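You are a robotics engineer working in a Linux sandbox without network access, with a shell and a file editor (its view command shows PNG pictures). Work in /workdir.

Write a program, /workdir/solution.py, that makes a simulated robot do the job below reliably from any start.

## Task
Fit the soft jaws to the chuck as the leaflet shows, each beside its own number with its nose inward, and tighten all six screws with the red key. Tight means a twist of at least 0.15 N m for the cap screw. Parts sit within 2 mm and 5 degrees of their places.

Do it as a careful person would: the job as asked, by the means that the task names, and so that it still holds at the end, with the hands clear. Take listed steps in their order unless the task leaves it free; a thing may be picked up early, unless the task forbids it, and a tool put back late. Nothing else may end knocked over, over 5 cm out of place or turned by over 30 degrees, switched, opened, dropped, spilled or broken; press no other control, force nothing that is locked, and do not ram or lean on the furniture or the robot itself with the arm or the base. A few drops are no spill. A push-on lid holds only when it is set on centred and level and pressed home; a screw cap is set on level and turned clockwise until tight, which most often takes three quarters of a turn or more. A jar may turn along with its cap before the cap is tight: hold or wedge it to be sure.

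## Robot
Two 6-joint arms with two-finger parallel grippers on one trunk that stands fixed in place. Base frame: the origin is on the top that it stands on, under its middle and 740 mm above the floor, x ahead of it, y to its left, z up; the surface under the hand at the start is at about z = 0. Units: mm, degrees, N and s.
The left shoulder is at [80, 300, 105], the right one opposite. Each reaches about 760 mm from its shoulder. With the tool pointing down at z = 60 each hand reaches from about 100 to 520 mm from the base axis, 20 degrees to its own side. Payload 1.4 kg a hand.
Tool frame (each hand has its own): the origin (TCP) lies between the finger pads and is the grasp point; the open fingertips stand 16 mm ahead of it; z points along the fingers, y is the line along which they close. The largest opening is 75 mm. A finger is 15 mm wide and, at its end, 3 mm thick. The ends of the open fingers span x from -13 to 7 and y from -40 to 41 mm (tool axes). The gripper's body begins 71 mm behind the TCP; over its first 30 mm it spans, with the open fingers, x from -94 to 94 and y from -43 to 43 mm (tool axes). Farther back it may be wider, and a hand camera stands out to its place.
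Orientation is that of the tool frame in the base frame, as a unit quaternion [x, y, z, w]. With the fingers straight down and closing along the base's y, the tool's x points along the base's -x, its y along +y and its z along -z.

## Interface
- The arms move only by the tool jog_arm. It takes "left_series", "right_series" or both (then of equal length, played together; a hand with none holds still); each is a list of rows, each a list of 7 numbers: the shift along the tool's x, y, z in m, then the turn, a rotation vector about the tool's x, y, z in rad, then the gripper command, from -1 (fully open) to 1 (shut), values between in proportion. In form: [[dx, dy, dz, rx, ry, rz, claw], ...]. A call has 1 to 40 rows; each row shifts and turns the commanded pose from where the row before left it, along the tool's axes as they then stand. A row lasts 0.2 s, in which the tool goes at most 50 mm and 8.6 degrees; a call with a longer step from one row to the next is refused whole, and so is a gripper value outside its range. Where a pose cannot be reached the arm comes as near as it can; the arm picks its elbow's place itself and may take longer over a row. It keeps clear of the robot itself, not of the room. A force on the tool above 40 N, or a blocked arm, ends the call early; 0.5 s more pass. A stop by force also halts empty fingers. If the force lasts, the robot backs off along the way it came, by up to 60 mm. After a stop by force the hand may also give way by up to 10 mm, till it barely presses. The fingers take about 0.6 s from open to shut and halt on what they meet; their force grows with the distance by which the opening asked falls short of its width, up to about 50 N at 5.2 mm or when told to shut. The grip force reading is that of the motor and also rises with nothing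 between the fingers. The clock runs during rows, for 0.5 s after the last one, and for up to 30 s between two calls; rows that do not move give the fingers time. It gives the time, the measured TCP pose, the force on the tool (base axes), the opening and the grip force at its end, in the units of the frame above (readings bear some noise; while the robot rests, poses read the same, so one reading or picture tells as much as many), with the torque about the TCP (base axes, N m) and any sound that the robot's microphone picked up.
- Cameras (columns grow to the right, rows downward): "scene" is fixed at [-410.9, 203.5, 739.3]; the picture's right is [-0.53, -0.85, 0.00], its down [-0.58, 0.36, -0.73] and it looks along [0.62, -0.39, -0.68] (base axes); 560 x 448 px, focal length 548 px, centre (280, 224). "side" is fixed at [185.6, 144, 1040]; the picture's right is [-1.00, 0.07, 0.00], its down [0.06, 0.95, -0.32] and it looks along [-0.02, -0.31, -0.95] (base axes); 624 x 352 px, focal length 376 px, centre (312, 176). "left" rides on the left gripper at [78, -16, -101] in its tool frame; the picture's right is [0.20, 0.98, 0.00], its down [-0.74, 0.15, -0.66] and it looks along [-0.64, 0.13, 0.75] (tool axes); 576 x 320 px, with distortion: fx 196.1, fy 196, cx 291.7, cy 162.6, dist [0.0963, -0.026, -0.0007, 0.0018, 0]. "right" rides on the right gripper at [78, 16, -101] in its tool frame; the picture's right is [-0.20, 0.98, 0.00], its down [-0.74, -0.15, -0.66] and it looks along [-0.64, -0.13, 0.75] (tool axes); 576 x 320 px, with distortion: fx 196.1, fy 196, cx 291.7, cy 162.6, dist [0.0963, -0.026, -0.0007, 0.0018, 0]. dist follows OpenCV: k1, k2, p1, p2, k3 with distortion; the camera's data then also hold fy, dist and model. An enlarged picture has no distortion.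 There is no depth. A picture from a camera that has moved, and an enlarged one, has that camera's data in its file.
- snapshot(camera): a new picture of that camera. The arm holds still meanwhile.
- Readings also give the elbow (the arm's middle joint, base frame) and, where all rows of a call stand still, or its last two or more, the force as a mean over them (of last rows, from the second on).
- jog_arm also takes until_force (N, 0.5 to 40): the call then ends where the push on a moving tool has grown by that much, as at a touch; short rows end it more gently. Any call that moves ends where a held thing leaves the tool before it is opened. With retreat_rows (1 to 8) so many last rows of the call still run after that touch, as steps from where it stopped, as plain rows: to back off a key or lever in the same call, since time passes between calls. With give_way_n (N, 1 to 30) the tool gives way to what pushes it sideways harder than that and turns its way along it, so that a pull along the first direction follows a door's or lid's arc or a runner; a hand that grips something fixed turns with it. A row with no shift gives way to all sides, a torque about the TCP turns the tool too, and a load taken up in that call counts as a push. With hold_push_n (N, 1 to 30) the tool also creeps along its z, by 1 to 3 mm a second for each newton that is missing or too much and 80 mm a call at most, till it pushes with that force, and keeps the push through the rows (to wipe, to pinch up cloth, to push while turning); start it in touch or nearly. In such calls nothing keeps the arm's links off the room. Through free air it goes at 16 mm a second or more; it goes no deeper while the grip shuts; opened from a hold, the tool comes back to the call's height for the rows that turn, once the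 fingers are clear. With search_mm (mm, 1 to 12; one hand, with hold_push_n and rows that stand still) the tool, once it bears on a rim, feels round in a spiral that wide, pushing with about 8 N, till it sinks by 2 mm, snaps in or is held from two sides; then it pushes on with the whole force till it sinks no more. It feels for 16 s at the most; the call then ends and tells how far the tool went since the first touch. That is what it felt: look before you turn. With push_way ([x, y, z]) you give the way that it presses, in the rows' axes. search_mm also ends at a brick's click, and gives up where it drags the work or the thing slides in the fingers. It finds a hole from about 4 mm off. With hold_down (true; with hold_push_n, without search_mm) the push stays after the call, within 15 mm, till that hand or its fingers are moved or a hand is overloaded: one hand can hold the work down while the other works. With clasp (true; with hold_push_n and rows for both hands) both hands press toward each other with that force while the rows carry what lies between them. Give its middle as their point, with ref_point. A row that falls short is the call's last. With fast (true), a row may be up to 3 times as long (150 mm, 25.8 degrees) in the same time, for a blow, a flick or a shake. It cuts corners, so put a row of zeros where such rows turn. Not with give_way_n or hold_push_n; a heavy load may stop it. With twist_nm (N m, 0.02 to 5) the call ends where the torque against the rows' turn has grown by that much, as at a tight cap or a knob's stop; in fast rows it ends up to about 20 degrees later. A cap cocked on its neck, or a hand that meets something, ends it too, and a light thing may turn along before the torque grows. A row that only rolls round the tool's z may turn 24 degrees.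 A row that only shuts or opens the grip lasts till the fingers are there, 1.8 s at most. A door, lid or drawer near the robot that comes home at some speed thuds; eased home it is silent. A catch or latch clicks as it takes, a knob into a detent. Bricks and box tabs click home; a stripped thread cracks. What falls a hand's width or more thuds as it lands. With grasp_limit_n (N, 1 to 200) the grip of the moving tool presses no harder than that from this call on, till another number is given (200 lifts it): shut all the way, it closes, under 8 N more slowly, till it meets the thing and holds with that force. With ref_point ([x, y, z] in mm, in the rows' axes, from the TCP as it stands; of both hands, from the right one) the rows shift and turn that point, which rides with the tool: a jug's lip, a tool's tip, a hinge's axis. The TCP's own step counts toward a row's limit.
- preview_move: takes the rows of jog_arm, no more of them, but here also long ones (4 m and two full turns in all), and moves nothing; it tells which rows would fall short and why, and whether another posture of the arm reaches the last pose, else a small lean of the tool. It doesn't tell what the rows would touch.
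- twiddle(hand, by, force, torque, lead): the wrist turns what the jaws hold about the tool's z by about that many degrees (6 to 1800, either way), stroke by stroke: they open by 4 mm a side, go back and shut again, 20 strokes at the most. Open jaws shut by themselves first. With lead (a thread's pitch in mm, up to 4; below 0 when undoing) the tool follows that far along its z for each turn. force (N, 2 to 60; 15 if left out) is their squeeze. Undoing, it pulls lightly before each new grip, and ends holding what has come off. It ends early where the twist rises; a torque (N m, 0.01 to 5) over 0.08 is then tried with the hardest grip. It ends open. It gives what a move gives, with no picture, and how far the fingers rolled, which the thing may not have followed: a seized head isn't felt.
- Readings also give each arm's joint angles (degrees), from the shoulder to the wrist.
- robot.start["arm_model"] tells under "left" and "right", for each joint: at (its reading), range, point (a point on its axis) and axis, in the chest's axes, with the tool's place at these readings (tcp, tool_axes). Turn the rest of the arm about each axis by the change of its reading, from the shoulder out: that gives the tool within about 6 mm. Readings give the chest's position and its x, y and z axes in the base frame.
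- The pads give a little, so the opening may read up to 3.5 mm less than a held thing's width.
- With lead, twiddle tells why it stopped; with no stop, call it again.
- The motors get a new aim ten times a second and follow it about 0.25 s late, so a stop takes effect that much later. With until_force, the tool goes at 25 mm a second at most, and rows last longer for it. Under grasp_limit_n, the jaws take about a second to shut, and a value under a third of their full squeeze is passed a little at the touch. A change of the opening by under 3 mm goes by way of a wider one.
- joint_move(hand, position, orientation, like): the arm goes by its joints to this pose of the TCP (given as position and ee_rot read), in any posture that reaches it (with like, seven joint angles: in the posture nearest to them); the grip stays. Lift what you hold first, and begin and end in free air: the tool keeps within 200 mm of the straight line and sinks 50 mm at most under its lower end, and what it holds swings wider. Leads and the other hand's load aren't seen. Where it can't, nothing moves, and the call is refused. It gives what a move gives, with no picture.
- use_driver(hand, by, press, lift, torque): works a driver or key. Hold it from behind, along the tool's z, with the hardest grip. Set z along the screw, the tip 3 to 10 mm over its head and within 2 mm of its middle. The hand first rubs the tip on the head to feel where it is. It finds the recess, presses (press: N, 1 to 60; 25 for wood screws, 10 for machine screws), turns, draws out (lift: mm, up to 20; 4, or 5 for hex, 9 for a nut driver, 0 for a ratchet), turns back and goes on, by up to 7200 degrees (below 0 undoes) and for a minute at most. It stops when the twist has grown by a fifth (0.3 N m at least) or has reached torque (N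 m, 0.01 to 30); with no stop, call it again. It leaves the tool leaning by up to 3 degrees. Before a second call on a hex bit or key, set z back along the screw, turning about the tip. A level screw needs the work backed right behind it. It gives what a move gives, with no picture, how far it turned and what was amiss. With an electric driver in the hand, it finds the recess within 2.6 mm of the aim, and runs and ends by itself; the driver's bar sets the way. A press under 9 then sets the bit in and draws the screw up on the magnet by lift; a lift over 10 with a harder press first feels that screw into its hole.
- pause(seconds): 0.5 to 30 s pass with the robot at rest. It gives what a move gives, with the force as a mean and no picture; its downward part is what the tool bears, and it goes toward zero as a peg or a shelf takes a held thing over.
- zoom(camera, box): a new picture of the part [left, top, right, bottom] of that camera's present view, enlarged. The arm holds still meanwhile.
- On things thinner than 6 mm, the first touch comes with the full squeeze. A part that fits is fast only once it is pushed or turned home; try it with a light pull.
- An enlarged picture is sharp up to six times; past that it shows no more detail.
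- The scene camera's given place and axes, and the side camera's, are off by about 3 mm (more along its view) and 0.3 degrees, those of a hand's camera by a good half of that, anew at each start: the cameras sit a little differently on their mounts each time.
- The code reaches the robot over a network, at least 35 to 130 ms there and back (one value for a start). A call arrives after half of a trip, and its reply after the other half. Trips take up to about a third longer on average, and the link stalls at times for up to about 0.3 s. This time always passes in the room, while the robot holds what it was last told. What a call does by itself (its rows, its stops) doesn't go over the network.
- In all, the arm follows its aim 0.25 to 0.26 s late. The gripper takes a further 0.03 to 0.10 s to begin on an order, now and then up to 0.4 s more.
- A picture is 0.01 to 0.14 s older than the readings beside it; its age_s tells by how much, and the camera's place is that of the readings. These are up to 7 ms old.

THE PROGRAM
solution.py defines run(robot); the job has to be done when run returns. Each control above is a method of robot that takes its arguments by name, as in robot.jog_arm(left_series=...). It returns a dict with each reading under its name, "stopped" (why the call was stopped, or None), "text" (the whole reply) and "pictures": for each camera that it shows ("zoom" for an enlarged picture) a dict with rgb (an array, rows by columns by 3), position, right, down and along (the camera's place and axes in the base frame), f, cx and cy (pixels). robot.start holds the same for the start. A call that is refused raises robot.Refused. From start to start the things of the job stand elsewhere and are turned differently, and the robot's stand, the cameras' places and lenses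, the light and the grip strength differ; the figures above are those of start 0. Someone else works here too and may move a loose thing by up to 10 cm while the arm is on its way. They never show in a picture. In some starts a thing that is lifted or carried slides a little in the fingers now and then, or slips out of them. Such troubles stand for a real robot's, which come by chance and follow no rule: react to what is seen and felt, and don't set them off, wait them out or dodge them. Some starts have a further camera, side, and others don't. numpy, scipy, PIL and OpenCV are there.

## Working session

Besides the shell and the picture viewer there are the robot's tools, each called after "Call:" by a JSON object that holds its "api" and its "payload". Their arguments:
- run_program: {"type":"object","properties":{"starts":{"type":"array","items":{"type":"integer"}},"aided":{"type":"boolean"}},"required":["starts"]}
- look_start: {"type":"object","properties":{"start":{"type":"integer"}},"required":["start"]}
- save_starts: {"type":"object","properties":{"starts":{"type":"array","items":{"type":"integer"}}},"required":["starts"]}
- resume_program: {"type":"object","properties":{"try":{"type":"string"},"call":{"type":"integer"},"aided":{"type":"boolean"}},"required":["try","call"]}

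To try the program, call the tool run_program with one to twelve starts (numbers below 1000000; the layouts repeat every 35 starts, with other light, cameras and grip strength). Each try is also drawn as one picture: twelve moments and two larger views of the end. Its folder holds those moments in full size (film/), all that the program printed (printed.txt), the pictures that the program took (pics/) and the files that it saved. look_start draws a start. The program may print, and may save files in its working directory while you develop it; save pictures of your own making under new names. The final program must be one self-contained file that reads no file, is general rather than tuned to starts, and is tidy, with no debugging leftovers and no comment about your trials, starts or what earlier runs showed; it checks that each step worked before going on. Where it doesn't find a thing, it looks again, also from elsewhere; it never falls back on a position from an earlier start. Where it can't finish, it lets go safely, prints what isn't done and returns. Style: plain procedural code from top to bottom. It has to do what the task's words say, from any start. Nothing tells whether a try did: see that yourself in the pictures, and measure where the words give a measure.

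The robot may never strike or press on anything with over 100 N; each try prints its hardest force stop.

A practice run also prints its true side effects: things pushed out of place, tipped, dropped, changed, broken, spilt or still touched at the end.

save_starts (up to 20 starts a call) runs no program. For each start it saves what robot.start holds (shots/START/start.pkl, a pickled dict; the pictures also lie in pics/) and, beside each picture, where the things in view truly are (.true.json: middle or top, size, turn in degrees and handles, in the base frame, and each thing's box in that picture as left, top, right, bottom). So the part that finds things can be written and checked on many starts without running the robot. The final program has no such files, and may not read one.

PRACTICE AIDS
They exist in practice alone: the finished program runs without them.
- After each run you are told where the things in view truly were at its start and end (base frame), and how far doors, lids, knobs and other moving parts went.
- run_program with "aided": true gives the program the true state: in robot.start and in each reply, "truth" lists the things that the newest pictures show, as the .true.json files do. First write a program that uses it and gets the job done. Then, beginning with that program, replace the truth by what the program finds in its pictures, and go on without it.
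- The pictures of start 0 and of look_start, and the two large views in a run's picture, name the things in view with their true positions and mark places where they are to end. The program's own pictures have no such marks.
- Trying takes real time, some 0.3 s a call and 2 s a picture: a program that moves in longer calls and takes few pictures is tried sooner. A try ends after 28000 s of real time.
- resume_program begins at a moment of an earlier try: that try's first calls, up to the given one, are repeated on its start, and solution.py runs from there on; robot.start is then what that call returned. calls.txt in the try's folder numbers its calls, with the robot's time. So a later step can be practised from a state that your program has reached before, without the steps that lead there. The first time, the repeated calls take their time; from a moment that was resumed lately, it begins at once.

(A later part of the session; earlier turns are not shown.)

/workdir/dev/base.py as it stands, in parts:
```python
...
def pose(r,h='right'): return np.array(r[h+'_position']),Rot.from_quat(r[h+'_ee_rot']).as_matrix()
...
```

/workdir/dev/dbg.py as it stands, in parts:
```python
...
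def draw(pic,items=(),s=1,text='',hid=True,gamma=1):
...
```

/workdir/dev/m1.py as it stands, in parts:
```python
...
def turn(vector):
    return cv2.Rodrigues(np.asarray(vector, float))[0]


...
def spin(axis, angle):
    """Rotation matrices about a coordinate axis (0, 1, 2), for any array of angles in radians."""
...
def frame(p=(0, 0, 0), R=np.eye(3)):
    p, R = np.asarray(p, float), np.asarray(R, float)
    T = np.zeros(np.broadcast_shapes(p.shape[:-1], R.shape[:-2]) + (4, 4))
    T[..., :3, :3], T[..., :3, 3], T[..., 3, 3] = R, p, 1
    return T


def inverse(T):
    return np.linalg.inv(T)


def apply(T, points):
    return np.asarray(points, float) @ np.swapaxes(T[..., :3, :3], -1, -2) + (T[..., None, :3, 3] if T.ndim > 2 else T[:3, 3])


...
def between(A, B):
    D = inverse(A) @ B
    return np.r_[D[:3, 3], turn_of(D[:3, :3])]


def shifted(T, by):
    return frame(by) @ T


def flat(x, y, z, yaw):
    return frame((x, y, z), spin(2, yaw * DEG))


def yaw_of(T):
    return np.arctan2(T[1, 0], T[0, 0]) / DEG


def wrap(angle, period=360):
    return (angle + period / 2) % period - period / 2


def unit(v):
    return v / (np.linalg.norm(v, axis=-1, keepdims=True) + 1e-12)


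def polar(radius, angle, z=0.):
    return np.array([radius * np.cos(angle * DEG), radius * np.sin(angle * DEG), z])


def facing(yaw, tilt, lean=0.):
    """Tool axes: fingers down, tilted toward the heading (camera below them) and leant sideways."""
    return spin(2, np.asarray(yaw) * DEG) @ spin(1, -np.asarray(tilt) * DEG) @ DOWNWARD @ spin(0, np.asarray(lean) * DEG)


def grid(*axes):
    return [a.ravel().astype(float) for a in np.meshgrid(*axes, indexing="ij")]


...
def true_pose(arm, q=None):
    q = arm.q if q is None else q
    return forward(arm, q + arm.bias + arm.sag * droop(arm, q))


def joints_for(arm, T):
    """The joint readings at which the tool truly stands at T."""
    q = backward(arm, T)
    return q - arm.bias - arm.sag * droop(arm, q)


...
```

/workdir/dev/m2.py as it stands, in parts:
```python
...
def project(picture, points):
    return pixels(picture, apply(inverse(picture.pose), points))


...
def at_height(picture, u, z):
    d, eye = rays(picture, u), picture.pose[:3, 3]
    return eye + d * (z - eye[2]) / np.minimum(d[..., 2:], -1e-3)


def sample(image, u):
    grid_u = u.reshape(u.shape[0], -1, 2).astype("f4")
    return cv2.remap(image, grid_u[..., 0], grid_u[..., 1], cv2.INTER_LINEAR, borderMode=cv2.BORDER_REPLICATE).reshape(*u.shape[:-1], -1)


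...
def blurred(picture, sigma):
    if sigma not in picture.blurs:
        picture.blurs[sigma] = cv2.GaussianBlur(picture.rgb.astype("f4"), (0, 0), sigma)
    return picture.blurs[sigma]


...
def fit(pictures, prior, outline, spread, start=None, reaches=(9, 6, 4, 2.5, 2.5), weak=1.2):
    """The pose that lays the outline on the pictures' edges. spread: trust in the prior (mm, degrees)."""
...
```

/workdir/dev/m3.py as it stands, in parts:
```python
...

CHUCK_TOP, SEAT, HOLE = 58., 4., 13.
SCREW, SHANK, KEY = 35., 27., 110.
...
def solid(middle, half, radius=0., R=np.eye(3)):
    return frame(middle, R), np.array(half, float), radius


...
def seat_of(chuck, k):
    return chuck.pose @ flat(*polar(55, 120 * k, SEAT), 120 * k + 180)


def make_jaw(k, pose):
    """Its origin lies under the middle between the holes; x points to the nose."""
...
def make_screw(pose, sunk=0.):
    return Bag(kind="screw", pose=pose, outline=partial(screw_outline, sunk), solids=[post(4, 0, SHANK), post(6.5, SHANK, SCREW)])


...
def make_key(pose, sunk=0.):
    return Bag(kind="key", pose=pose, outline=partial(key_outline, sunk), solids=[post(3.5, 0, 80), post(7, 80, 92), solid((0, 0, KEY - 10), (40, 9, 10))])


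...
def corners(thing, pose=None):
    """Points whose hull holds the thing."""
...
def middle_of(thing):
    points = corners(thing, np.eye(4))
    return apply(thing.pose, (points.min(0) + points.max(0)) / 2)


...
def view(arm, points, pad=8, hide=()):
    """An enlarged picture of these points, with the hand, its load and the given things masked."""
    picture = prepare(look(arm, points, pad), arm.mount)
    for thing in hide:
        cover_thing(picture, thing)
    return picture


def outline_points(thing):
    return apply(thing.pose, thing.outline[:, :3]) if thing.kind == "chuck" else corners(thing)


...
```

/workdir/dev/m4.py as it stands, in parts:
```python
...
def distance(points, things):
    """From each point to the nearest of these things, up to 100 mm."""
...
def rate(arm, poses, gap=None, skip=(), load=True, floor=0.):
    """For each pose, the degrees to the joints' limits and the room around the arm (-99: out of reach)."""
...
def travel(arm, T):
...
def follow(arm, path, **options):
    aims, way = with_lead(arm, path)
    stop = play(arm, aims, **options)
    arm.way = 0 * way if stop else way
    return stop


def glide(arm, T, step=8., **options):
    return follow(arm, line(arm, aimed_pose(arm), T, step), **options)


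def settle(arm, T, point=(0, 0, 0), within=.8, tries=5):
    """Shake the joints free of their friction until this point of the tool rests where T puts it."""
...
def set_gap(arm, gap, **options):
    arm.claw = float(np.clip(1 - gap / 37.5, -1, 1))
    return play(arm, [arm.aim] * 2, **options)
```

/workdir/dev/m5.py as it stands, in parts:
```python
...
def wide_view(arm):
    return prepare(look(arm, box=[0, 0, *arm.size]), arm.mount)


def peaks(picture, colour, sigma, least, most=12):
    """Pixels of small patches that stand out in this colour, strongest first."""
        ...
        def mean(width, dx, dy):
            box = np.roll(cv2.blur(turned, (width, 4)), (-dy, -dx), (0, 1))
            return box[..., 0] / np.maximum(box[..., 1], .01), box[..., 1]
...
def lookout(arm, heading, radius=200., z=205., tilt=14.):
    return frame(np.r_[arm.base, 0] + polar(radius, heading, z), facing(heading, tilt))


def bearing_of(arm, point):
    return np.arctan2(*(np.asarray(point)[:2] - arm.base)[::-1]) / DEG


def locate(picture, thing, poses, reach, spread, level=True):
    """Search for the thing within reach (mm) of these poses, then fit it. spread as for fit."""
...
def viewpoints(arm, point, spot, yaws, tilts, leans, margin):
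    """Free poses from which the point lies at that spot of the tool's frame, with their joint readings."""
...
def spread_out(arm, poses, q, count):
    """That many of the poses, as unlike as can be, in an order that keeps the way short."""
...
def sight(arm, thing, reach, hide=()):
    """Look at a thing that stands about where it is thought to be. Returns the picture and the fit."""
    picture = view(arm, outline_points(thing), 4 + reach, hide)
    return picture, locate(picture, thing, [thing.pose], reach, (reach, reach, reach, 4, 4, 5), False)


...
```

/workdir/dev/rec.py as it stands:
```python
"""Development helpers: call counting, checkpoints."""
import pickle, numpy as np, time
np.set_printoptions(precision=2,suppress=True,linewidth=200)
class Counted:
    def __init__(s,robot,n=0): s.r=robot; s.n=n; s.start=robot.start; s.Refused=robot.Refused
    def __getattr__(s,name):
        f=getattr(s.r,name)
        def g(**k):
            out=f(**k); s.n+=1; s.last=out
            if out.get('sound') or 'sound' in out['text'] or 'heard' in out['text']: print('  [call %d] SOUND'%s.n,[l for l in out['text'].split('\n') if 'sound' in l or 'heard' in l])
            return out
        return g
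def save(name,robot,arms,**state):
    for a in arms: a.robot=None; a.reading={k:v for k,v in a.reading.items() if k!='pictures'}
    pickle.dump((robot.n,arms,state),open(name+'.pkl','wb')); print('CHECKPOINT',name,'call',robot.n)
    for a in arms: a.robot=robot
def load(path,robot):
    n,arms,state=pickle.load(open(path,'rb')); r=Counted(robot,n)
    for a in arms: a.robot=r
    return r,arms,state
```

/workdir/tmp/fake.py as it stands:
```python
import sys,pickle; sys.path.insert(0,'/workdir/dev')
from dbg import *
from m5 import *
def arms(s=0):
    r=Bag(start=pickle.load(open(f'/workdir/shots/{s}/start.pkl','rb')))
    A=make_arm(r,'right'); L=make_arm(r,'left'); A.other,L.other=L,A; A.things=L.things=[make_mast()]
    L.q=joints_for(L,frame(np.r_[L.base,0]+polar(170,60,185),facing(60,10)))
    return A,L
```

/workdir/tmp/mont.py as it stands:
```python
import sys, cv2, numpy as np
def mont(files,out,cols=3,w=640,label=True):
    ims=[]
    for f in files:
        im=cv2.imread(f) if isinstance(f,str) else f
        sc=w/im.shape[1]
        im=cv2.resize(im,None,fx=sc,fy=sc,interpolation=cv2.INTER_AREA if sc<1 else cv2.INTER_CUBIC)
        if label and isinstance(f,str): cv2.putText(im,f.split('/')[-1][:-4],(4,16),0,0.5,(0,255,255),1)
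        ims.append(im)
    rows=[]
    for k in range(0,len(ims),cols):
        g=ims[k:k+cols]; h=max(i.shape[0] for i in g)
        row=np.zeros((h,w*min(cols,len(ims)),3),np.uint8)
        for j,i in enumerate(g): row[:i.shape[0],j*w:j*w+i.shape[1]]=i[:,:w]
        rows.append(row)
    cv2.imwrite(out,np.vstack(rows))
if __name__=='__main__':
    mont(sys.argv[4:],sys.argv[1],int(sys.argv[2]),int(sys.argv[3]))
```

```bash
cd /workdir; cat > dev/m6.py <<'E'
from m5 import *

# ---------------------------------------------------------------- picking up


def is_taken(arm, point, within, kinds):
    return any(t.kind in kinds and np.linalg.norm((middle_of(t) - point)[:2]) < within for t in arm.things)


def behind(picture, points, things):
    """Which of these points are hidden by the things."""
    eye = picture.pose[:3, 3]
    return distance(points[:, None] + np.linspace(0, 1, 60)[:, None] * (eye - points[:, None]), things).min(1) < 0


def of_kind(arm, *kinds):
    return [t for t in arm.things if t.kind in kinds]


def spot_jaw(arm, picture, k):
    """Enlarge each patch of this jaw's colour until one proves to be the jaw."""
    points = at_height(picture, peaks(picture, HUES[k], 2., 9, 10), 22)
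    points = points[(np.linalg.norm(points - picture.pose[:3, 3], axis=1) < 560) & ~behind(picture, points, of_kind(arm, "chuck", "leaflet", "block", "key", "holder"))]
    for point in points[:4]:
        close = view(arm, point + np.c_[tuple(grid((-55, 55), (-55, 55), (0,)))], 2)
        jaw = make_jaw(k, np.eye(4))
        found = locate(close, jaw, [flat(*point[:2], 0, yaw) for yaw in range(0, 360, 12)], 26, (20, 20, 15, 3, 3, 10))
        print("jaw?", k, point, round(found.score, 2), round(found.share, 2), found.count, found.pose[:3, 3], round(yaw_of(found.pose)))
        if found.share > .62 and found.count > 45:
            jaw.pose = found.pose
            return jaw


def held_pose(arm):
    return true_pose(arm) @ arm.grip


def check_grip(arm, reach=5., spread=(3, 3, 3, 3, 5, 3)):
    """Measure how the thing lies in the hand."""
    thing = arm.held
    thing.pose = held_pose(arm)
    picture = view(arm, corners(thing), 8)
    found = locate(picture, thing, [thing.pose], reach, spread, False)
    print("in hand", round(found.share, 2), found.count, between(thing.pose, found.pose) / [1, 1, 1, DEG, DEG, DEG], found.doubt, "gap", arm.gap)
    if found.share > .55:
        arm.grip = inverse(true_pose(arm)) @ found.pose
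    return found


def jaw_grips():
    """Poses of a jaw in the tool's frame: held by its sides, nose out or in, the hand tilted or not."""
    yaw, tilt = grid((0, 180), (0, 8, -8, 16, -16, 24, 32, 40))
    return inverse(frame((4, 0, 24), facing(yaw, tilt))), tilt


def rate_stack(arm, poses, heights, gap, skip):
    """The least joint room and clearance over these heights above the poses."""
    ratings = np.array([rate(arm, shifted(poses, h * UP), gap, skip, False) for h in heights])
    return ratings[:, 0].min(0), ratings[:, 1].min(0)


def merit(spare, free, enough=(12, 10)):
    return np.where((spare > 1.5) & (free > 1), np.minimum(spare / enough[0], 1) + np.minimum(free / enough[1], 1), -9)
E
cat > solution.py <<'E'
import sys,pickle,time; sys.path.insert(0,'/workdir/dev')
from m6 import *
from rec import *
def rel(A,T): return between(T,held_pose(A))/[1,1,1,DEG,DEG,DEG]
def run(robot):
    robot,(A,L),S=load('/workdir/runs/012_start5/cal.pkl',robot); chuck=S['chuck']; A.floor=60
    jaws={}
    for h in (35,65,95):
        travel(A,lookout(A,h)); p=wide_view(A)
        for k in range(3):
            if k not in jaws:
                j=spot_jaw(A,p,k)
                if j: jaws[k]=j; A.things.append(j)
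        if len(jaws)==3: break
    for k in range(3):
        jaw=jaws[k]; G,tilt=jaw_grips(); seat=seat_of(chuck,k)
        m=np.minimum(merit(*rate_stack(A,jaw.pose@inverse(G),(0,50),44,[jaw])),merit(*rate_stack(A,seat@inverse(G),(0,25),44,[jaw])))-abs(tilt)/100
        print(m); 
        if m.max()<0: continue
        g=G[np.argmax(m)]; set_gap(A,46)
        travel(A,shifted(jaw.pose@inverse(g),50*UP))
        p,f=sight(A,jaw,14); print('hover',f.share,between(jaw.pose,f.pose),f.doubt); jaw.pose=f.pose
        T=jaw.pose@inverse(g); glide(A,shifted(T,10*UP)); glide(A,T,3); print('at grasp',between(T,true_pose(A)),A.reading['right_ft_force'])
        set_gap(A,0); print(A.reading['right_grip_force'],A.gap); A.held,A.grip=jaw,inverse(true_pose(A))@jaw.pose
        glide(A,shifted(T,50*UP)); check_grip(A)
        travel(A,shifted(seat@inverse(A.grip),25*UP)); check_grip(A)
        jaw.pose=held_pose(A); p,f=sight(A,chuck,4,[jaw]+[jaws[i] for i in range(k)]); print('chuck',f.share,f.count,between(chuck.pose,f.pose)/[1,1,1,DEG,DEG,DEG],f.doubt)
        seat=seat_of(f,k); T=seat@inverse(A.grip)
        glide(A,shifted(T,9*UP)); print('settle',settle(A,shifted(T,9*UP),A.grip[:3,3]),rel(A,seat),A.reading['right_ft_force'])
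        for z in (5,3,1,-1,-3,-5):
            glide(A,shifted(T,z*UP),2); print(z,rel(A,seat),A.reading['right_ft_force'])
        for r in range(2):
            follow(A,joints_for(A,np.array([shifted(T,polar(1+r*2,a,-5)) for a in range(0,361,45)]+[shifted(T,-5*UP)]))); print('wiggle',rel(A,seat),A.reading['right_ft_force'])
        check_grip(A); print(rel(A,seat))
        glide(A,T); set_gap(A,40); jaw.pose=seat; A.held=None
        glide(A,shifted(T,35*UP))
        p,f=sight(A,jaw,4); p2,f2=sight(A,chuck,4,[jaws[i] for i in range(k+1)]); print('seated',f.share,between(seat_of(f2,k),f.pose)/[1,1,1,DEG,DEG,DEG])
    save('jaws',robot,[A,L],chuck=chuck,truth=S['truth'],jaws=jaws)
E
```

```text
(no output)
```

Call:
{"api": "resume_program", "payload": {"try": "012_start5", "call": 48, "aided": true}}

```text
start 5: the program ran to its end; ended at 217 s after 91 calls; force stops 0; side effects: none; picture: runs/013_start5/film.png
truly, at the start (base frame, mm): soft jaw middle [226.0, 51.0, 15.0], turned 136.0 degrees; soft jaw middle [139.0, -73.0, 15.0], turned -160.0 degrees; soft jaw middle [263.0, -135.0, 15.0], turned -31.0 degrees; cap screw middle [432.0, -352.0, 18.0], turned -99.0 degrees; cap screw middle [457.0, -466.0, 18.0], turned -104.0 degrees; cap screw middle [485.0, -540.0, 18.0], turned 5.0 degrees; cap screw middle [506.0, -336.0, 18.0], turned -76.0 degrees; cap screw middle [555.0, -392.0, 24.0], turned 45.0 degrees; cap screw middle [600.0, -395.0, 18.0], turned -12.0 degrees; g clamp middle [269.0, 382.0, 13.0], turned -60.0 degrees; chuck leaflet middle [557.0, -5.0, 133.0], turned -32.0 degrees
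truly, at the end (base frame, mm): soft jaw middle [419.0, -218.0, 77.0], turned 45.0 degrees; soft jaw middle [139.0, -73.0, 15.0], turned -160.0 degrees; soft jaw middle [397.0, -296.0, 77.0], turned -75.0 degrees; cap screw middle [432.0, -352.0, 18.0], turned -99.0 degrees; cap screw middle [457.0, -466.0, 18.0], turned -104.0 degrees; cap screw middle [485.0, -540.0, 18.0], turned 5.0 degrees; cap screw middle [506.0, -336.0, 18.0], turned -76.0 degrees; cap screw middle [555.0, -392.0, 24.0], turned 45.0 degrees; cap screw middle [600.0, -395.0, 18.0], turned -12.0 degrees; g clamp middle [269.0, 382.0, 13.0], turned -60.0 degrees; chuck leaflet middle [557.0, -5.0, 133.0], turned -32.0 degrees; t-handle hex key middle [686.0, -474.0, 65.0], turned -45.0 degrees; duct tape middle [-49.0, 714.0, 24.0], turned -45.0 degrees
9.4 ]
hover 0.11304347826086956 [ 9.03 -8.32  3.31 -0.    0.01 -0.  ] [3.29 1.92 4.1  3.09 2.06 1.24]
at grasp [-0.11  0.18 -2.4  -0.    0.    0.  ] [-0.3, 0.1, 0.2]
29.0 0.0
in hand 0.0 0 [-0.46 -0.37 -0.26 -0.    0.    0.  ] [99. 99. 99. 99. 99. 99.] gap 0.0
in hand 0.24 13 [-3.47 -3.13 -1.32 -1.07  0.56  1.14] [1.17 1.12 1.55 1.79 2.25 0.93] gap 0.0
chuck 1.0 112 [-0.56  0.34 -0.08  0.31  0.03 -0.01] [0.08 0.11 0.16 0.26 0.19 0.11]
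settle [-0.38  0.29  0.95] [-0.49  0.21  9.95 -0.12 -0.11  0.02] [1.2, 0.3, -0.3]
5 [-1.06  0.03  4.55 -0.12 -0.11  0.02] [-0.1, -0.5, 0.6]
3 [-0.61 -0.26  3.13 -0.1  -0.23 -0.09] [0.2, 0.6, 0.6]
1 [-0.79 -0.64  0.23 -0.28  0.21 -0.1 ] [-0.4, 0.2, 1.2]
-1 [-0.13 -0.21 -0.39 -0.15  0.11 -0.1 ] [-1.8, 0.8, 0.2]
-3 [-0.71 -0.73 -2.6  -0.26  0.09 -0.21] [-1.0, 0.1, -0.1]
-5 [-0.36 -0.49 -4.28 -0.15  0.11 -0.1 ] [0.3, 0.3, 0.5]
wiggle [ 0.12 -0.31 -4.82  0.   -0.1  -0.21] [1.5, -0.4, 0.2]
wiggle [-0.58  0.36 -4.88 -0.16  0.11 -0.21] [1.0, -1.0, 0.3]
in hand 0.21 12 [ 0.7   2.58 -2.64 -0.24  1.57  0.16] [0.6  1.11 1.08 2.07 0.77 0.63] gap 0.0
[-0.58  0.36 -4.88 -0.16  0.11 -0.21]
seated 0.19130434782608696 [ 2.8   1.7  -2.44  0.03 -0.3   0.47]
[ 1.81  1.5   1.24 -9.16 -9.16 -9.24 -9.32 -9.4  -9.   -9.08 -9.08  1.53 -9.16  1.72  1.66  1.6 ]
hover 0.9304347826086956 [ 0.1  -1.51 -0.29 -0.01  0.01 -0.  ] [0.21 0.23 0.34 0.46 0.23 0.17]
at grasp [-2.41  0.19 -0.77  0.   -0.    0.  ] [0.2, 0.3, 0.2]
60.1 25.7
in hand 0.93 79 [-0.21  1.1  -0.02  0.3   0.23 -0.15] [0.18 0.2  0.21 0.38 0.17 0.2 ] gap 25.7
in hand 0.92 78 [-0.13  0.   -0.05 -0.08  0.26 -0.08] [0.18 0.22 0.2  0.41 0.18 0.22] gap 25.7
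chuck 1.0 117 [-0.51 -1.04 -0.22  0.2  -0.09  0.01] [0.08 0.1  0.15 0.19 0.17 0.1 ]
settle [-0.13  0.56 -0.44] [ 0.61 -0.02  8.56 -0.01 -0.1  -0.2 ] [0.0, 0.7, -0.3]
5 [ 0.74  0.16  4.26 -0.01 -0.1  -0.2 ] [0.5, -0.3, -0.7]
3 [ 0.83  0.29  2.85 -0.08 -0.02 -0.04] [-0.9, 0.0, 0.5]
1 [ 0.26  0.38  2.92 -0.24  0.   -0.2 ] [1.3, 0.4, 2.2]
-1 [ 0.76  0.35  2.52 -0.24  0.   -0.2 ] [-1.0, -0.1, 1.0]
-3 [ 1.01  0.17  2.62 -0.24  0.   -0.04] [1.5, 1.3, 3.7]
-5 [ 0.36  0.36  2.32 -0.24  0.   -0.2 ] [-0.7, 0.7, 3.4]
wiggle [ 0.18  0.28  2.54 -0.7   0.21 -0.19] [-0.2, 0.4, 4.4]
wiggle [ 0.34 -0.22  2.56 -0.54  0.2  -0.1 ] [0.6, -0.2, 3.0]
in hand 0.93 79 [-0.09 -0.06  0.26 -0.07 -0.08 -0.01] [0.18 0.22 0.21 0.4  0.18 0.22] gap 25.7
[ 0.25 -0.28  2.82 -0.62  0.12 -0.11]
seated 0.9130434782608695 [-0.77  0.27  3.02 -0.06  0.38  0.2 ]
CHECKPOINT jaws call 139
```

```bash
cd /workdir; head -50 runs/013_start5/printed.txt; ls runs/013_start5/pics | grep png | tr '\n' ' '; python3 tmp/mont.py tmp/a.jpg 5 380 $(ls runs/013_start5/pics/*zoom.png | tail -30)
```

```text
jaw? 0 [216.6   80.46  22.  ] 0.85 0.89 112 [210.04  61.44   6.56] -45
jaw? 1 [216.6   80.46  22.  ] 0.85 0.88 111 [210.11  61.55   6.53] -45
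jaw? 2 [ 266.03 -131.81   22.  ] 0.86 0.96 121 [ 259.89 -133.98    4.66] 150
[-9.   -9.08 -9.08 -9.16 -9.16 -9.24 -9.32 -9.4   1.68  1.81 -9.08  1.73 -9.16  1.65  1.57  1.49]
hover 0.8947368421052632 [-3.22  0.7   1.31  0.01  0.01  0.02] [0.43 0.3  0.39 0.61 0.43 0.22]
at grasp [-1.5   1.55 -0.63 -0.    0.   -0.  ] [0.6, 0.1, 0.3]
59.7 25.9
in hand 0.91 60 [-0.32 -1.53 -0.15 -0.31  0.33  0.91] [0.41 0.28 0.28 0.55 0.33 0.21] gap 25.9
in hand 0.94 64 [ 0.03 -0.18  0.04 -0.28  0.01  0.01] [0.39 0.27 0.26 0.54 0.32 0.22] gap 25.9
chuck 0.9694656488549618 127 [-0.38 -0.16  0.46  0.09 -0.41 -0.08] [0.09 0.12 0.17 0.2  0.21 0.09]
settle [-0.3   0.18 -0.57] [ 0.02 -0.35  8.43 -0.1  -0.08 -0.01] [1.6, -0.1, -0.4]
5 [ 0.18 -0.49  6.23 -0.1  -0.08 -0.01] [0.2, 0.0, -0.6]
3 [ 0.27 -0.42  4.03 -0.1  -0.08 -0.01] [0.7, -0.4, -0.9]
1 [ 0.86 -0.35  2.17 -0.25 -0.14 -0.11] [0.5, 0.4, -1.3]
-1 [ 0.73 -0.35  1.77 -0.25 -0.14 -0.11] [1.4, 0.6, 2.9]
-3 [ 0.56 -0.75  1.65 -0.2  -0.03  0.04] [0.5, 0.5, 4.0]
-5 [ 0.65 -0.59  1.7   0.03  0.25  0.04] [1.9, 0.6, 4.8]
wiggle [ 0.52 -0.83  2.   -0.04  0.4   0.04] [0.5, 0.1, 2.6]
wiggle [-0.08 -1.49  1.93 -0.25  0.48  0.05] [1.4, 0.7, 3.5]
in hand 0.93 63 [-0.25 -0.18 -0.07 -0.35  0.28  0.1 ] [0.38 0.26 0.25 0.53 0.33 0.21] gap 25.9
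[-0.34 -1.67  1.86 -0.6   0.75  0.15]
seated 0.8842105263157894 [ 0.24  0.06  2.06 -0.15 -0.94 -0.32]
[ 1.84  1.74  0.97  1.33 -9.16 -9.24 -9.32 -9.4  -9.   -9.08 -9.08 -9.16 -9.16 -9.24 -9.32 -9.4 ]
hover 0.11304347826086956 [ 9.03 -8.32  3.31 -0.    0.01 -0.  ] [3.29 1.92 4.1  3.09 2.06 1.24]
at grasp [-0.11  0.18 -2.4  -0.    0.    0.  ] [-0.3, 0.1, 0.2]
29.0 0.0
in hand 0.0 0 [-0.46 -0.37 -0.26 -0.    0.    0.  ] [99. 99. 99. 99. 99. 99.] gap 0.0
in hand 0.24 13 [-3.47 -3.13 -1.32 -1.07  0.56  1.14] [1.17 1.12 1.55 1.79 2.25 0.93] gap 0.0
chuck 1.0 112 [-0.56  0.34 -0.08  0.31  0.03 -0.01] [0.08 0.11 0.16 0.26 0.19 0.11]
settle [-0.38  0.29  0.95] [-0.49  0.21  9.95 -0.12 -0.11  0.02] [1.2, 0.3, -0.3]
5 [-1.06  0.03  4.55 -0.12 -0.11  0.02] [-0.1, -0.5, 0.6]
3 [-0.61 -0.26  3.13 -0.1  -0.23 -0.09] [0.2, 0.6, 0.6]
1 [-0.79 -0.64  0.23 -0.28  0.21 -0.1 ] [-0.4, 0.2, 1.2]
-1 [-0.13 -0.21 -0.39 -0.15  0.11 -0.1 ] [-1.8, 0.8, 0.2]
-3 [-0.71 -0.73 -2.6  -0.26  0.09 -0.21] [-1.0, 0.1, -0.1]
-5 [-0.36 -0.49 -4.28 -0.15  0.11 -0.1 ] [0.3, 0.3, 0.5]
wiggle [ 0.12 -0.31 -4.82  0.   -0.1  -0.21] [1.5, -0.4, 0.2]
wiggle [-0.58  0.36 -4.88 -0.16  0.11 -0.21] [1.0, -1.0, 0.3]
in hand 0.21 12 [ 0.7   2.58 -2.64 -0.24  1.57  0.16] [0.6  1.11 1.08 2.07 0.77 0.63] gap 0.0
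[-0.58  0.36 -4.88 -0.16  0.11 -0.21]
seated 0.19130434782608696 [ 2.8   1.7  -2.44  0.03 -0.3   0.47]
[ 1.81  1.5   1.24 -9.16 -9.16 -9.24 -9.32 -9.4  -9.   -9.08 -9.08  1.53 -9.16  1.72  1.66  1.6 ]
hover 0.9304347826086956 [ 0.1  -1.51 -0.29 -0.01  0.01 -0.  ] [0.21 0.23 0.34 0.46 0.23 0.17]
at grasp [-2.41  0.19 -0.77  0.   -0.    0.  ] [0.2, 0.3, 0.2]
60.1 25.7
in hand 0.93 79 [-0.21  1.1  -0.02  0.3   0.23 -0.15] [0.18 0.2  0.21 0.38 0.17 0.2 ] gap 25.7
in hand 0.92 78 [-0.13  0.   -0.05 -0.08  0.26 -0.08] [0.18 0.22 0.2  0.41 0.18 0.22] gap 25.7
chuck 1.0 117 [-0.51 -1.04 -0.22  0.2  -0.09  0.01] [0.08 0.1  0.15 0.19 0.17 0.1 ]
settle [-0.13  0.56 -0.44] [ 0.61 -0.02  8.56 -0.01 -0.1  -0.2 ] [0.0, 0.7, -0.3]
5 [ 0.74  0.16  4.26 -0.01 -0.1  -0.2 ] [0.5, -0.3, -0.7]
061_zoom.png 063_zoom.png 064_zoom.png 065_zoom.png 066_zoom.png 070_zoom.png 076_zoom.png 079_zoom.png 080_zoom.png 096_zoom.png 101_zoom.png 102_zoom.png 106_zoom.png 111_zoom.png 114_zoom.png 115_zoom.png 128_zoom.png 133_zoom.png 134_zoom.png 138_zoom.png 143_zoom.png 146_zoom.png 147_zoom.png 160_zoom.png 164_zoom.png 165_zoom.png 
```

View /workdir/tmp/a.jpg

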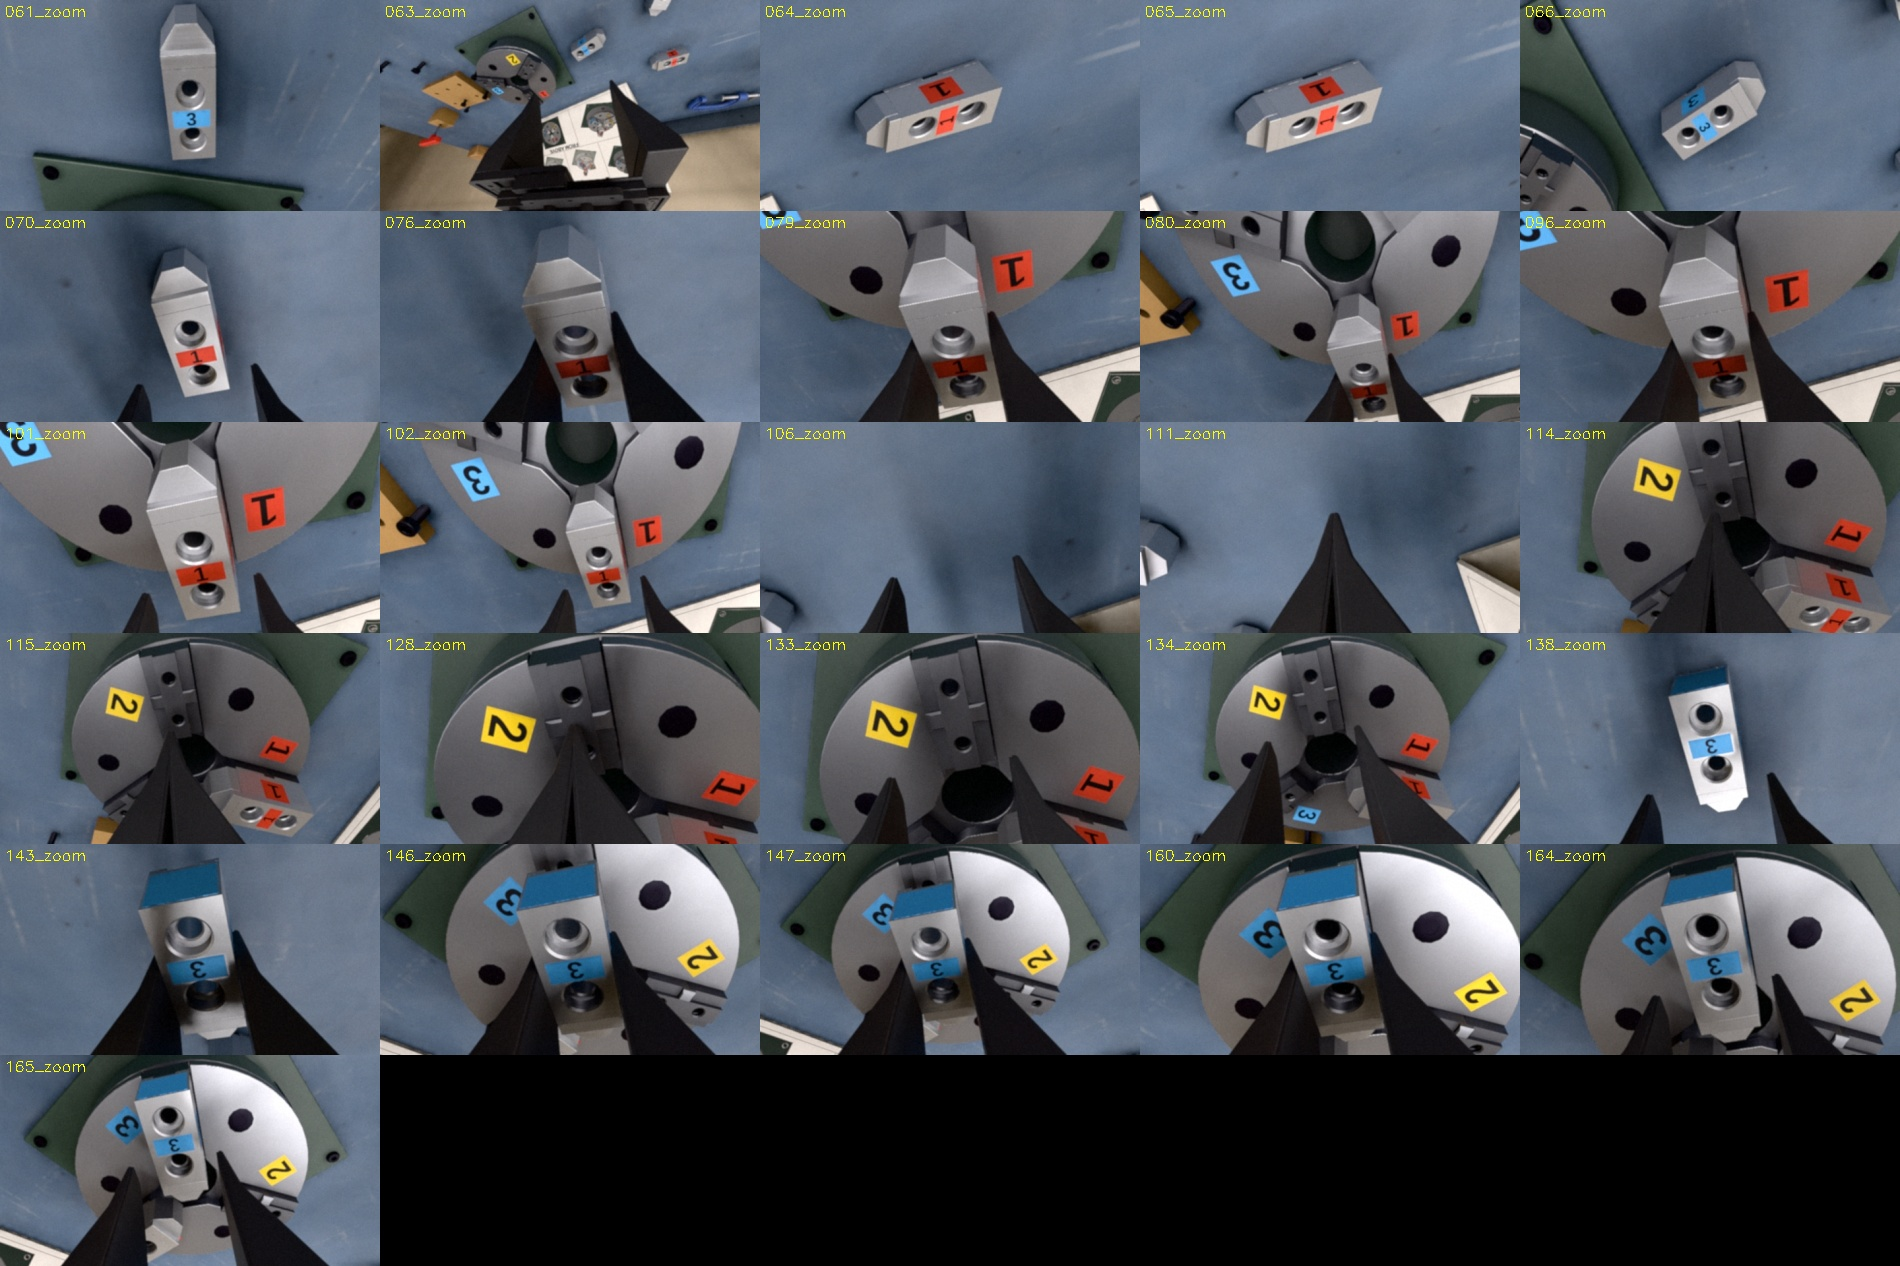

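```bash
cd /workdir; python3 - <<'E'
s=open('dev/m6.py').read()
s=s.replace('''def spot_jaw(arm, picture, k):''','''def hue_number(colour):
    """Which of the three label colours this is most like."""
    tint = colour - colour.mean(-1, keepdims=True)
    return np.argmax(tint @ unit(np.array([[1, -.42, -.58], [.55, .4, -.95], [-1, .1, .9]])).T, -1)


def spot_jaw(arm, picture, k):''')
s=s.replace('''    points = at_height(picture, peaks(picture, HUES[k], 2., 9, 10), 22)
''','''    spots = peaks(picture, HUES[k], 2., 9, 14)
    points = at_height(picture, spots[hue_number(blurred(picture, 1.)[spots[:, 1].astype(int), spots[:, 0].astype(int)]) == k], 22)
''')
s=s.replace('''        if found.share > .62 and found.count > 45:
''','''        label = sample(blurred(close, 1.), project(close, apply(found.pose, np.c_[tuple(grid((-3, 3), (-8, 8), (30,)))]))[None])
        if found.share > .62 and found.count > 45 and hue_number(label[0].mean(0)) == k:
''')
open('dev/m6.py','w').write(s)
E
cat > solution.py <<'E'
import sys,pickle,time; sys.path.insert(0,'/workdir/dev')
from m6 import *
from rec import *
def rel(A,T): return between(T,held_pose(A))/[1,1,1,DEG,DEG,DEG]
def run(robot):
    robot,(A,L),S=load('/workdir/runs/013_start5/jaws.pkl',robot); chuck=S['chuck']; jaws=S['jaws']; A.things=L.things=[t for t in A.things if t is not jaws[1]]
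    pics=[]
    for k in (0,1,2):
        c=seat_of(chuck,k)[:3,3]
        P,q=viewpoints(A,c,(45,0,70),range(-60,61,15),(45,55,65),(0,),5)
        for V in spread_out(A,P,q,3):
            travel(A,V); pics.append((k,view(A,c+np.c_[tuple(grid((-25,25),(-25,25),(-5,10)))],0),view(A,outline_points(chuck),4)))
    pickle.dump((pics,chuck),open('pics.pkl','wb'))
E
```

```text
(no output)
```

Call:
{"api": "resume_program", "payload": {"try": "013_start5", "call": 139, "aided": true}}

```text
start 5: the program ran to its end; ended at 249 s after 27 calls; force stops 0; side effects: none; picture: runs/014_start5/film.png
truly, at the start (base frame, mm): soft jaw middle [226.0, 51.0, 15.0], turned 136.0 degrees; soft jaw middle [139.0, -73.0, 15.0], turned -160.0 degrees; soft jaw middle [263.0, -135.0, 15.0], turned -31.0 degrees; cap screw middle [432.0, -352.0, 18.0], turned -99.0 degrees; cap screw middle [457.0, -466.0, 18.0], turned -104.0 degrees; cap screw middle [485.0, -540.0, 18.0], turned 5.0 degrees; cap screw middle [506.0, -336.0, 18.0], turned -76.0 degrees; cap screw middle [555.0, -392.0, 24.0], turned 45.0 degrees; cap screw middle [600.0, -395.0, 18.0], turned -12.0 degrees; g clamp middle [269.0, 382.0, 13.0], turned -60.0 degrees; chuck leaflet middle [557.0, -5.0, 133.0], turned -32.0 degrees
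truly, at the end (base frame, mm): soft jaw middle [419.0, -218.0, 77.0], turned 45.0 degrees; soft jaw middle [139.0, -73.0, 15.0], turned -160.0 degrees; soft jaw middle [397.0, -296.0, 77.0], turned -75.0 degrees; cap screw middle [432.0, -352.0, 18.0], turned -99.0 degrees; cap screw middle [457.0, -466.0, 18.0], turned -104.0 degrees; cap screw middle [485.0, -540.0, 18.0], turned 5.0 degrees; cap screw middle [506.0, -336.0, 18.0], turned -76.0 degrees; cap screw middle [555.0, -392.0, 24.0], turned 45.0 degrees; cap screw middle [600.0, -395.0, 18.0], turned -12.0 degrees; g clamp middle [269.0, 382.0, 13.0], turned -60.0 degrees; chuck leaflet middle [557.0, -5.0, 133.0], turned -32.0 degrees; duct tape middle [-49.0, 714.0, 24.0], turned -45.0 degrees; t-handle hex key middle [686.0, -474.0, 65.0], turned -45.0 degrees
```

```bash
cd /workdir; cat > tmp/v.py <<'E'
from fake import *
pics,ch=pickle.load(open('runs/014_start5/pics.pkl','rb'))
mont([draw(p[1],gamma=.7,hid=False) for p in pics],'tmp/a.jpg',3,640)
E
python3 tmp/v.py
```

```text
(no output)
```

View /workdir/tmp/a.jpg

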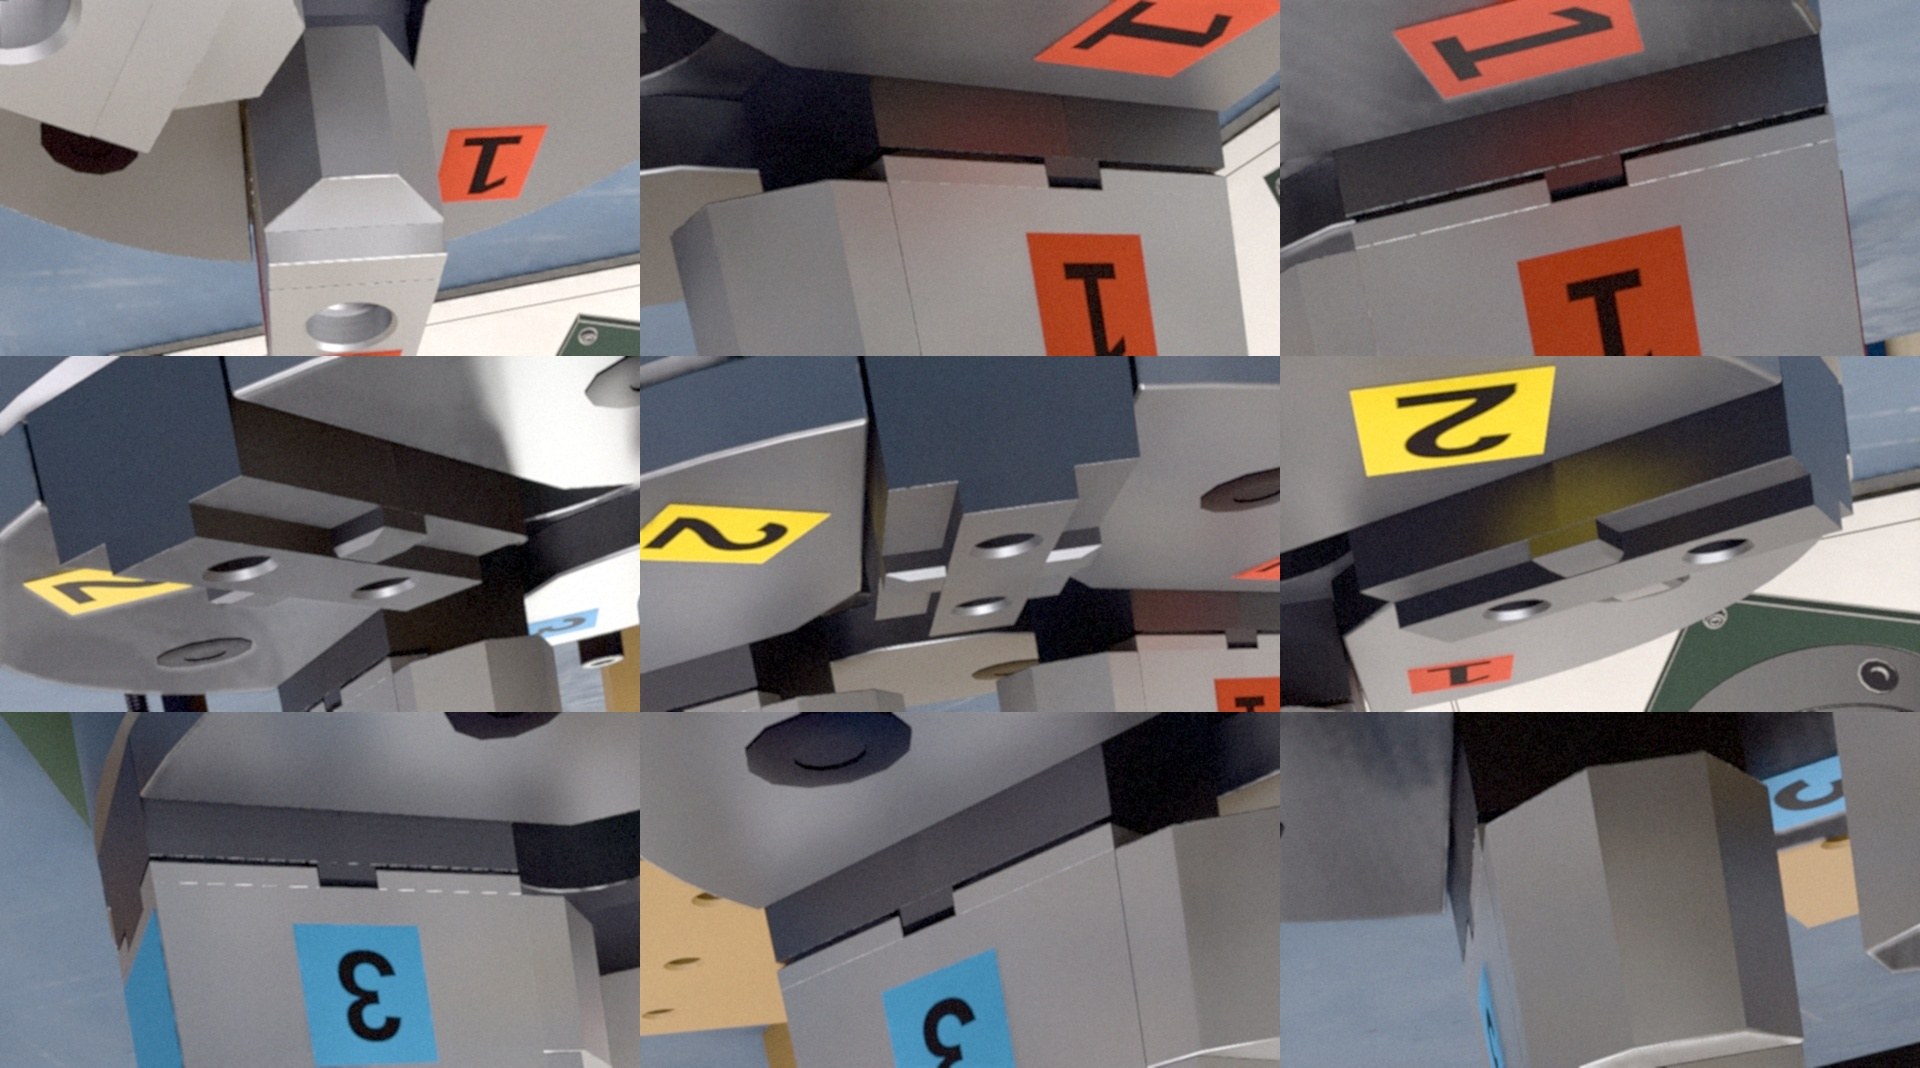

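```bash
cd /workdir; python3 - <<'E'
s=open('dev/m3.py').read()
s=s.replace("CHUCK_TOP, SEAT, HOLE = 58., 4., 13.","CHUCK_TOP, SEAT, HOLE = 55.5, 6.5, 13.")
open('dev/m3.py','w').write(s)
E
cat >> dev/m6.py <<'E'


def upright(pose):
    """The same axis, without any turn about it."""
    axis = pose[:3, 2]
    return frame(pose[:3, 3], turn(unit(np.cross(UP, axis)) * np.arccos(np.clip(axis[2], -1, 1))))


def head_holds(arm, pose, yaws, tilts):
    """Tool poses that have a screw's head between the fingertips."""
    yaw, tilt = grid(bearing_of(arm, pose[:3, 3]) + np.array(yaws), tilts)
    R = facing(yaw, tilt)
    return upright(pose) @ frame([0, 0, 31.5] - R @ [0, 0, 11], R), yaw, tilt
E
cat > solution.py <<'E'
import sys,pickle,time; sys.path.insert(0,'/workdir/dev')
from m6 import *
from rec import *
D6=np.array([1,1,1,DEG,DEG,DEG])
def rel(A,T): return between(T,held_pose(A))/D6
def run(robot):
    robot,(A,L),S=load('/workdir/runs/013_start5/jaws.pkl',robot); chuck=S['chuck']; jaws=S['jaws']; A.things=L.things=[t for t in A.things if t is not jaws[1]]
    del jaws[1]
    for k in jaws: jaws[k].pose=seat_of(chuck,k)
    W=chuck.pose@inverse(flat(385.5,-251,55.5,45))
    screws=[make_screw(W@frame((*t['centre'][:2],t['foot_top_z'][0])),14 if t['foot_top_z'][0]>3 else 0) for t in S['truth'] if t['name']=='cap screw']
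    key=make_key(W@flat(686,-474,10,-45),36)
    A.things+=screws+[key,Bag(kind='block',pose=W@flat(553,-392,0,-45),solids=[solid((0,0,10),(70,50,10))]),Bag(kind='holder',pose=W@flat(686,-474,0,-45),solids=[solid((0,0,22),(22,22,23))])]
    for sc,(k,x) in zip([screws[0],screws[2],screws[4],screws[3]],[(0,13),(0,-13),(2,13),(2,-13)]):
        jaw=jaws[k]
        P,yaw,tilt=head_holds(A,sc.pose,range(-90,91,10),(0,10,20,30,40))
        m=merit(*rate_stack(A,P,(0,45),30,[sc]))-abs(tilt-20)/100-abs(wrap(yaw-bearing_of(A,sc.pose[:3,3])))/400
        i=np.argmax(m); print('pick',m[i],yaw[i],tilt[i]); g=inverse(P[i])@upright(sc.pose); set_gap(A,30)
        travel(A,shifted(P[i],40*UP))
        p,f=sight(A,sc,10); f=fit([p],frame(f.pose[:3,3]*[1,1,0]+sc.pose[2,3]*UP),sc.outline,(10,10,2,1,1,1),start=f.pose,reaches=(3,2.5)); print('hover',f.share,between(sc.pose,f.pose)/D6,f.doubt); sc.pose=frame(f.pose[:3,3])
        T=sc.pose@inverse(g); glide(A,shifted(T,14*UP)); print(settle(A,shifted(T,14*UP),(0,0,11),1.)); glide(A,T,3); print('at grasp',between(T,true_pose(A)),A.reading['right_ft_force'])
        set_gap(A,0); print(A.reading['right_grip_force'],A.gap); A.held,A.grip=sc,inverse(true_pose(A))@sc.pose; A.grip[1,3]=0
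        glide(A,shifted(T,50*UP)); sc.outline=make_screw(T).outline; check_grip(A,4,(1.5,1.5,1,3,3,1)); print('grip',between(g,A.grip)/D6)
        hole=jaw.pose@frame((x,0,30))
        yaws=np.arange(-120,121,10)+bearing_of(A,hole[:3,3])
        def tool(hole,yaws): return frame(hole[:3,3],spin(2,yaws*DEG)@spin(2,-yaw[i]*DEG))@inverse(A.grip)
        P=tool(hole,yaws); m=merit(*rate_stack(A,P,(20,-20),24,[sc,jaw]))-abs(wrap(yaws-bearing_of(A,hole[:3,3])))/400; j=np.argmax(m); print('put',m[j],yaws[j])
        travel(A,shifted(P[j],20*UP)); check_grip(A,3,(1,1,.7,2,2,1)); sc.pose=held_pose(A)
        p,f=sight(A,jaw,4,[sc]+[s for s in screws if s.pose[2,3]>50]); print('jaw',f.share,f.count,between(jaw.pose,f.pose)/D6,f.doubt)
        hole=frame(apply(f.pose,(x,0,30))); T=tool(hole,yaws[j]); H=T@A.grip
        def r(): return held_pose(A)[:3,3]-hole[:3,3]
        glide(A,shifted(T,3*UP)); settle(A,shifted(T,3*UP),A.grip[:3,3]); print('settled',r())
        for z in (-4,-8,-11,-14,-17,-20):
            glide(A,shifted(T,z*UP),2); print(z,r(),A.reading['right_ft_force'])
        view(A,hole[:3,3]+np.c_[tuple(grid((-15,15),(-15,15),(0,15)))])
        if r()[2]>-15:
            for rad in (1.5,3):
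                follow(A,joints_for(A,np.array([shifted(T,polar(rad,a,-16)) for a in range(0,361,45)]+[shifted(T,-20*UP)]))); print('wiggle',r(),A.reading['right_ft_force'])
        set_gap(A,24); A.held=None; glide(A,shifted(T,10*UP))
        sc.pose=shifted(hole,-27*UP); sc.outline=make_screw(T,26).outline
        p,f=sight(A,sc,6); print('dropped',f.share,f.pose[:3,3]-hole[:3,3])
    save('screws',robot,[A,L],chuck=chuck,truth=S['truth'],jaws=jaws,screws=screws,key=key)
E
```

```text
(no output)
```

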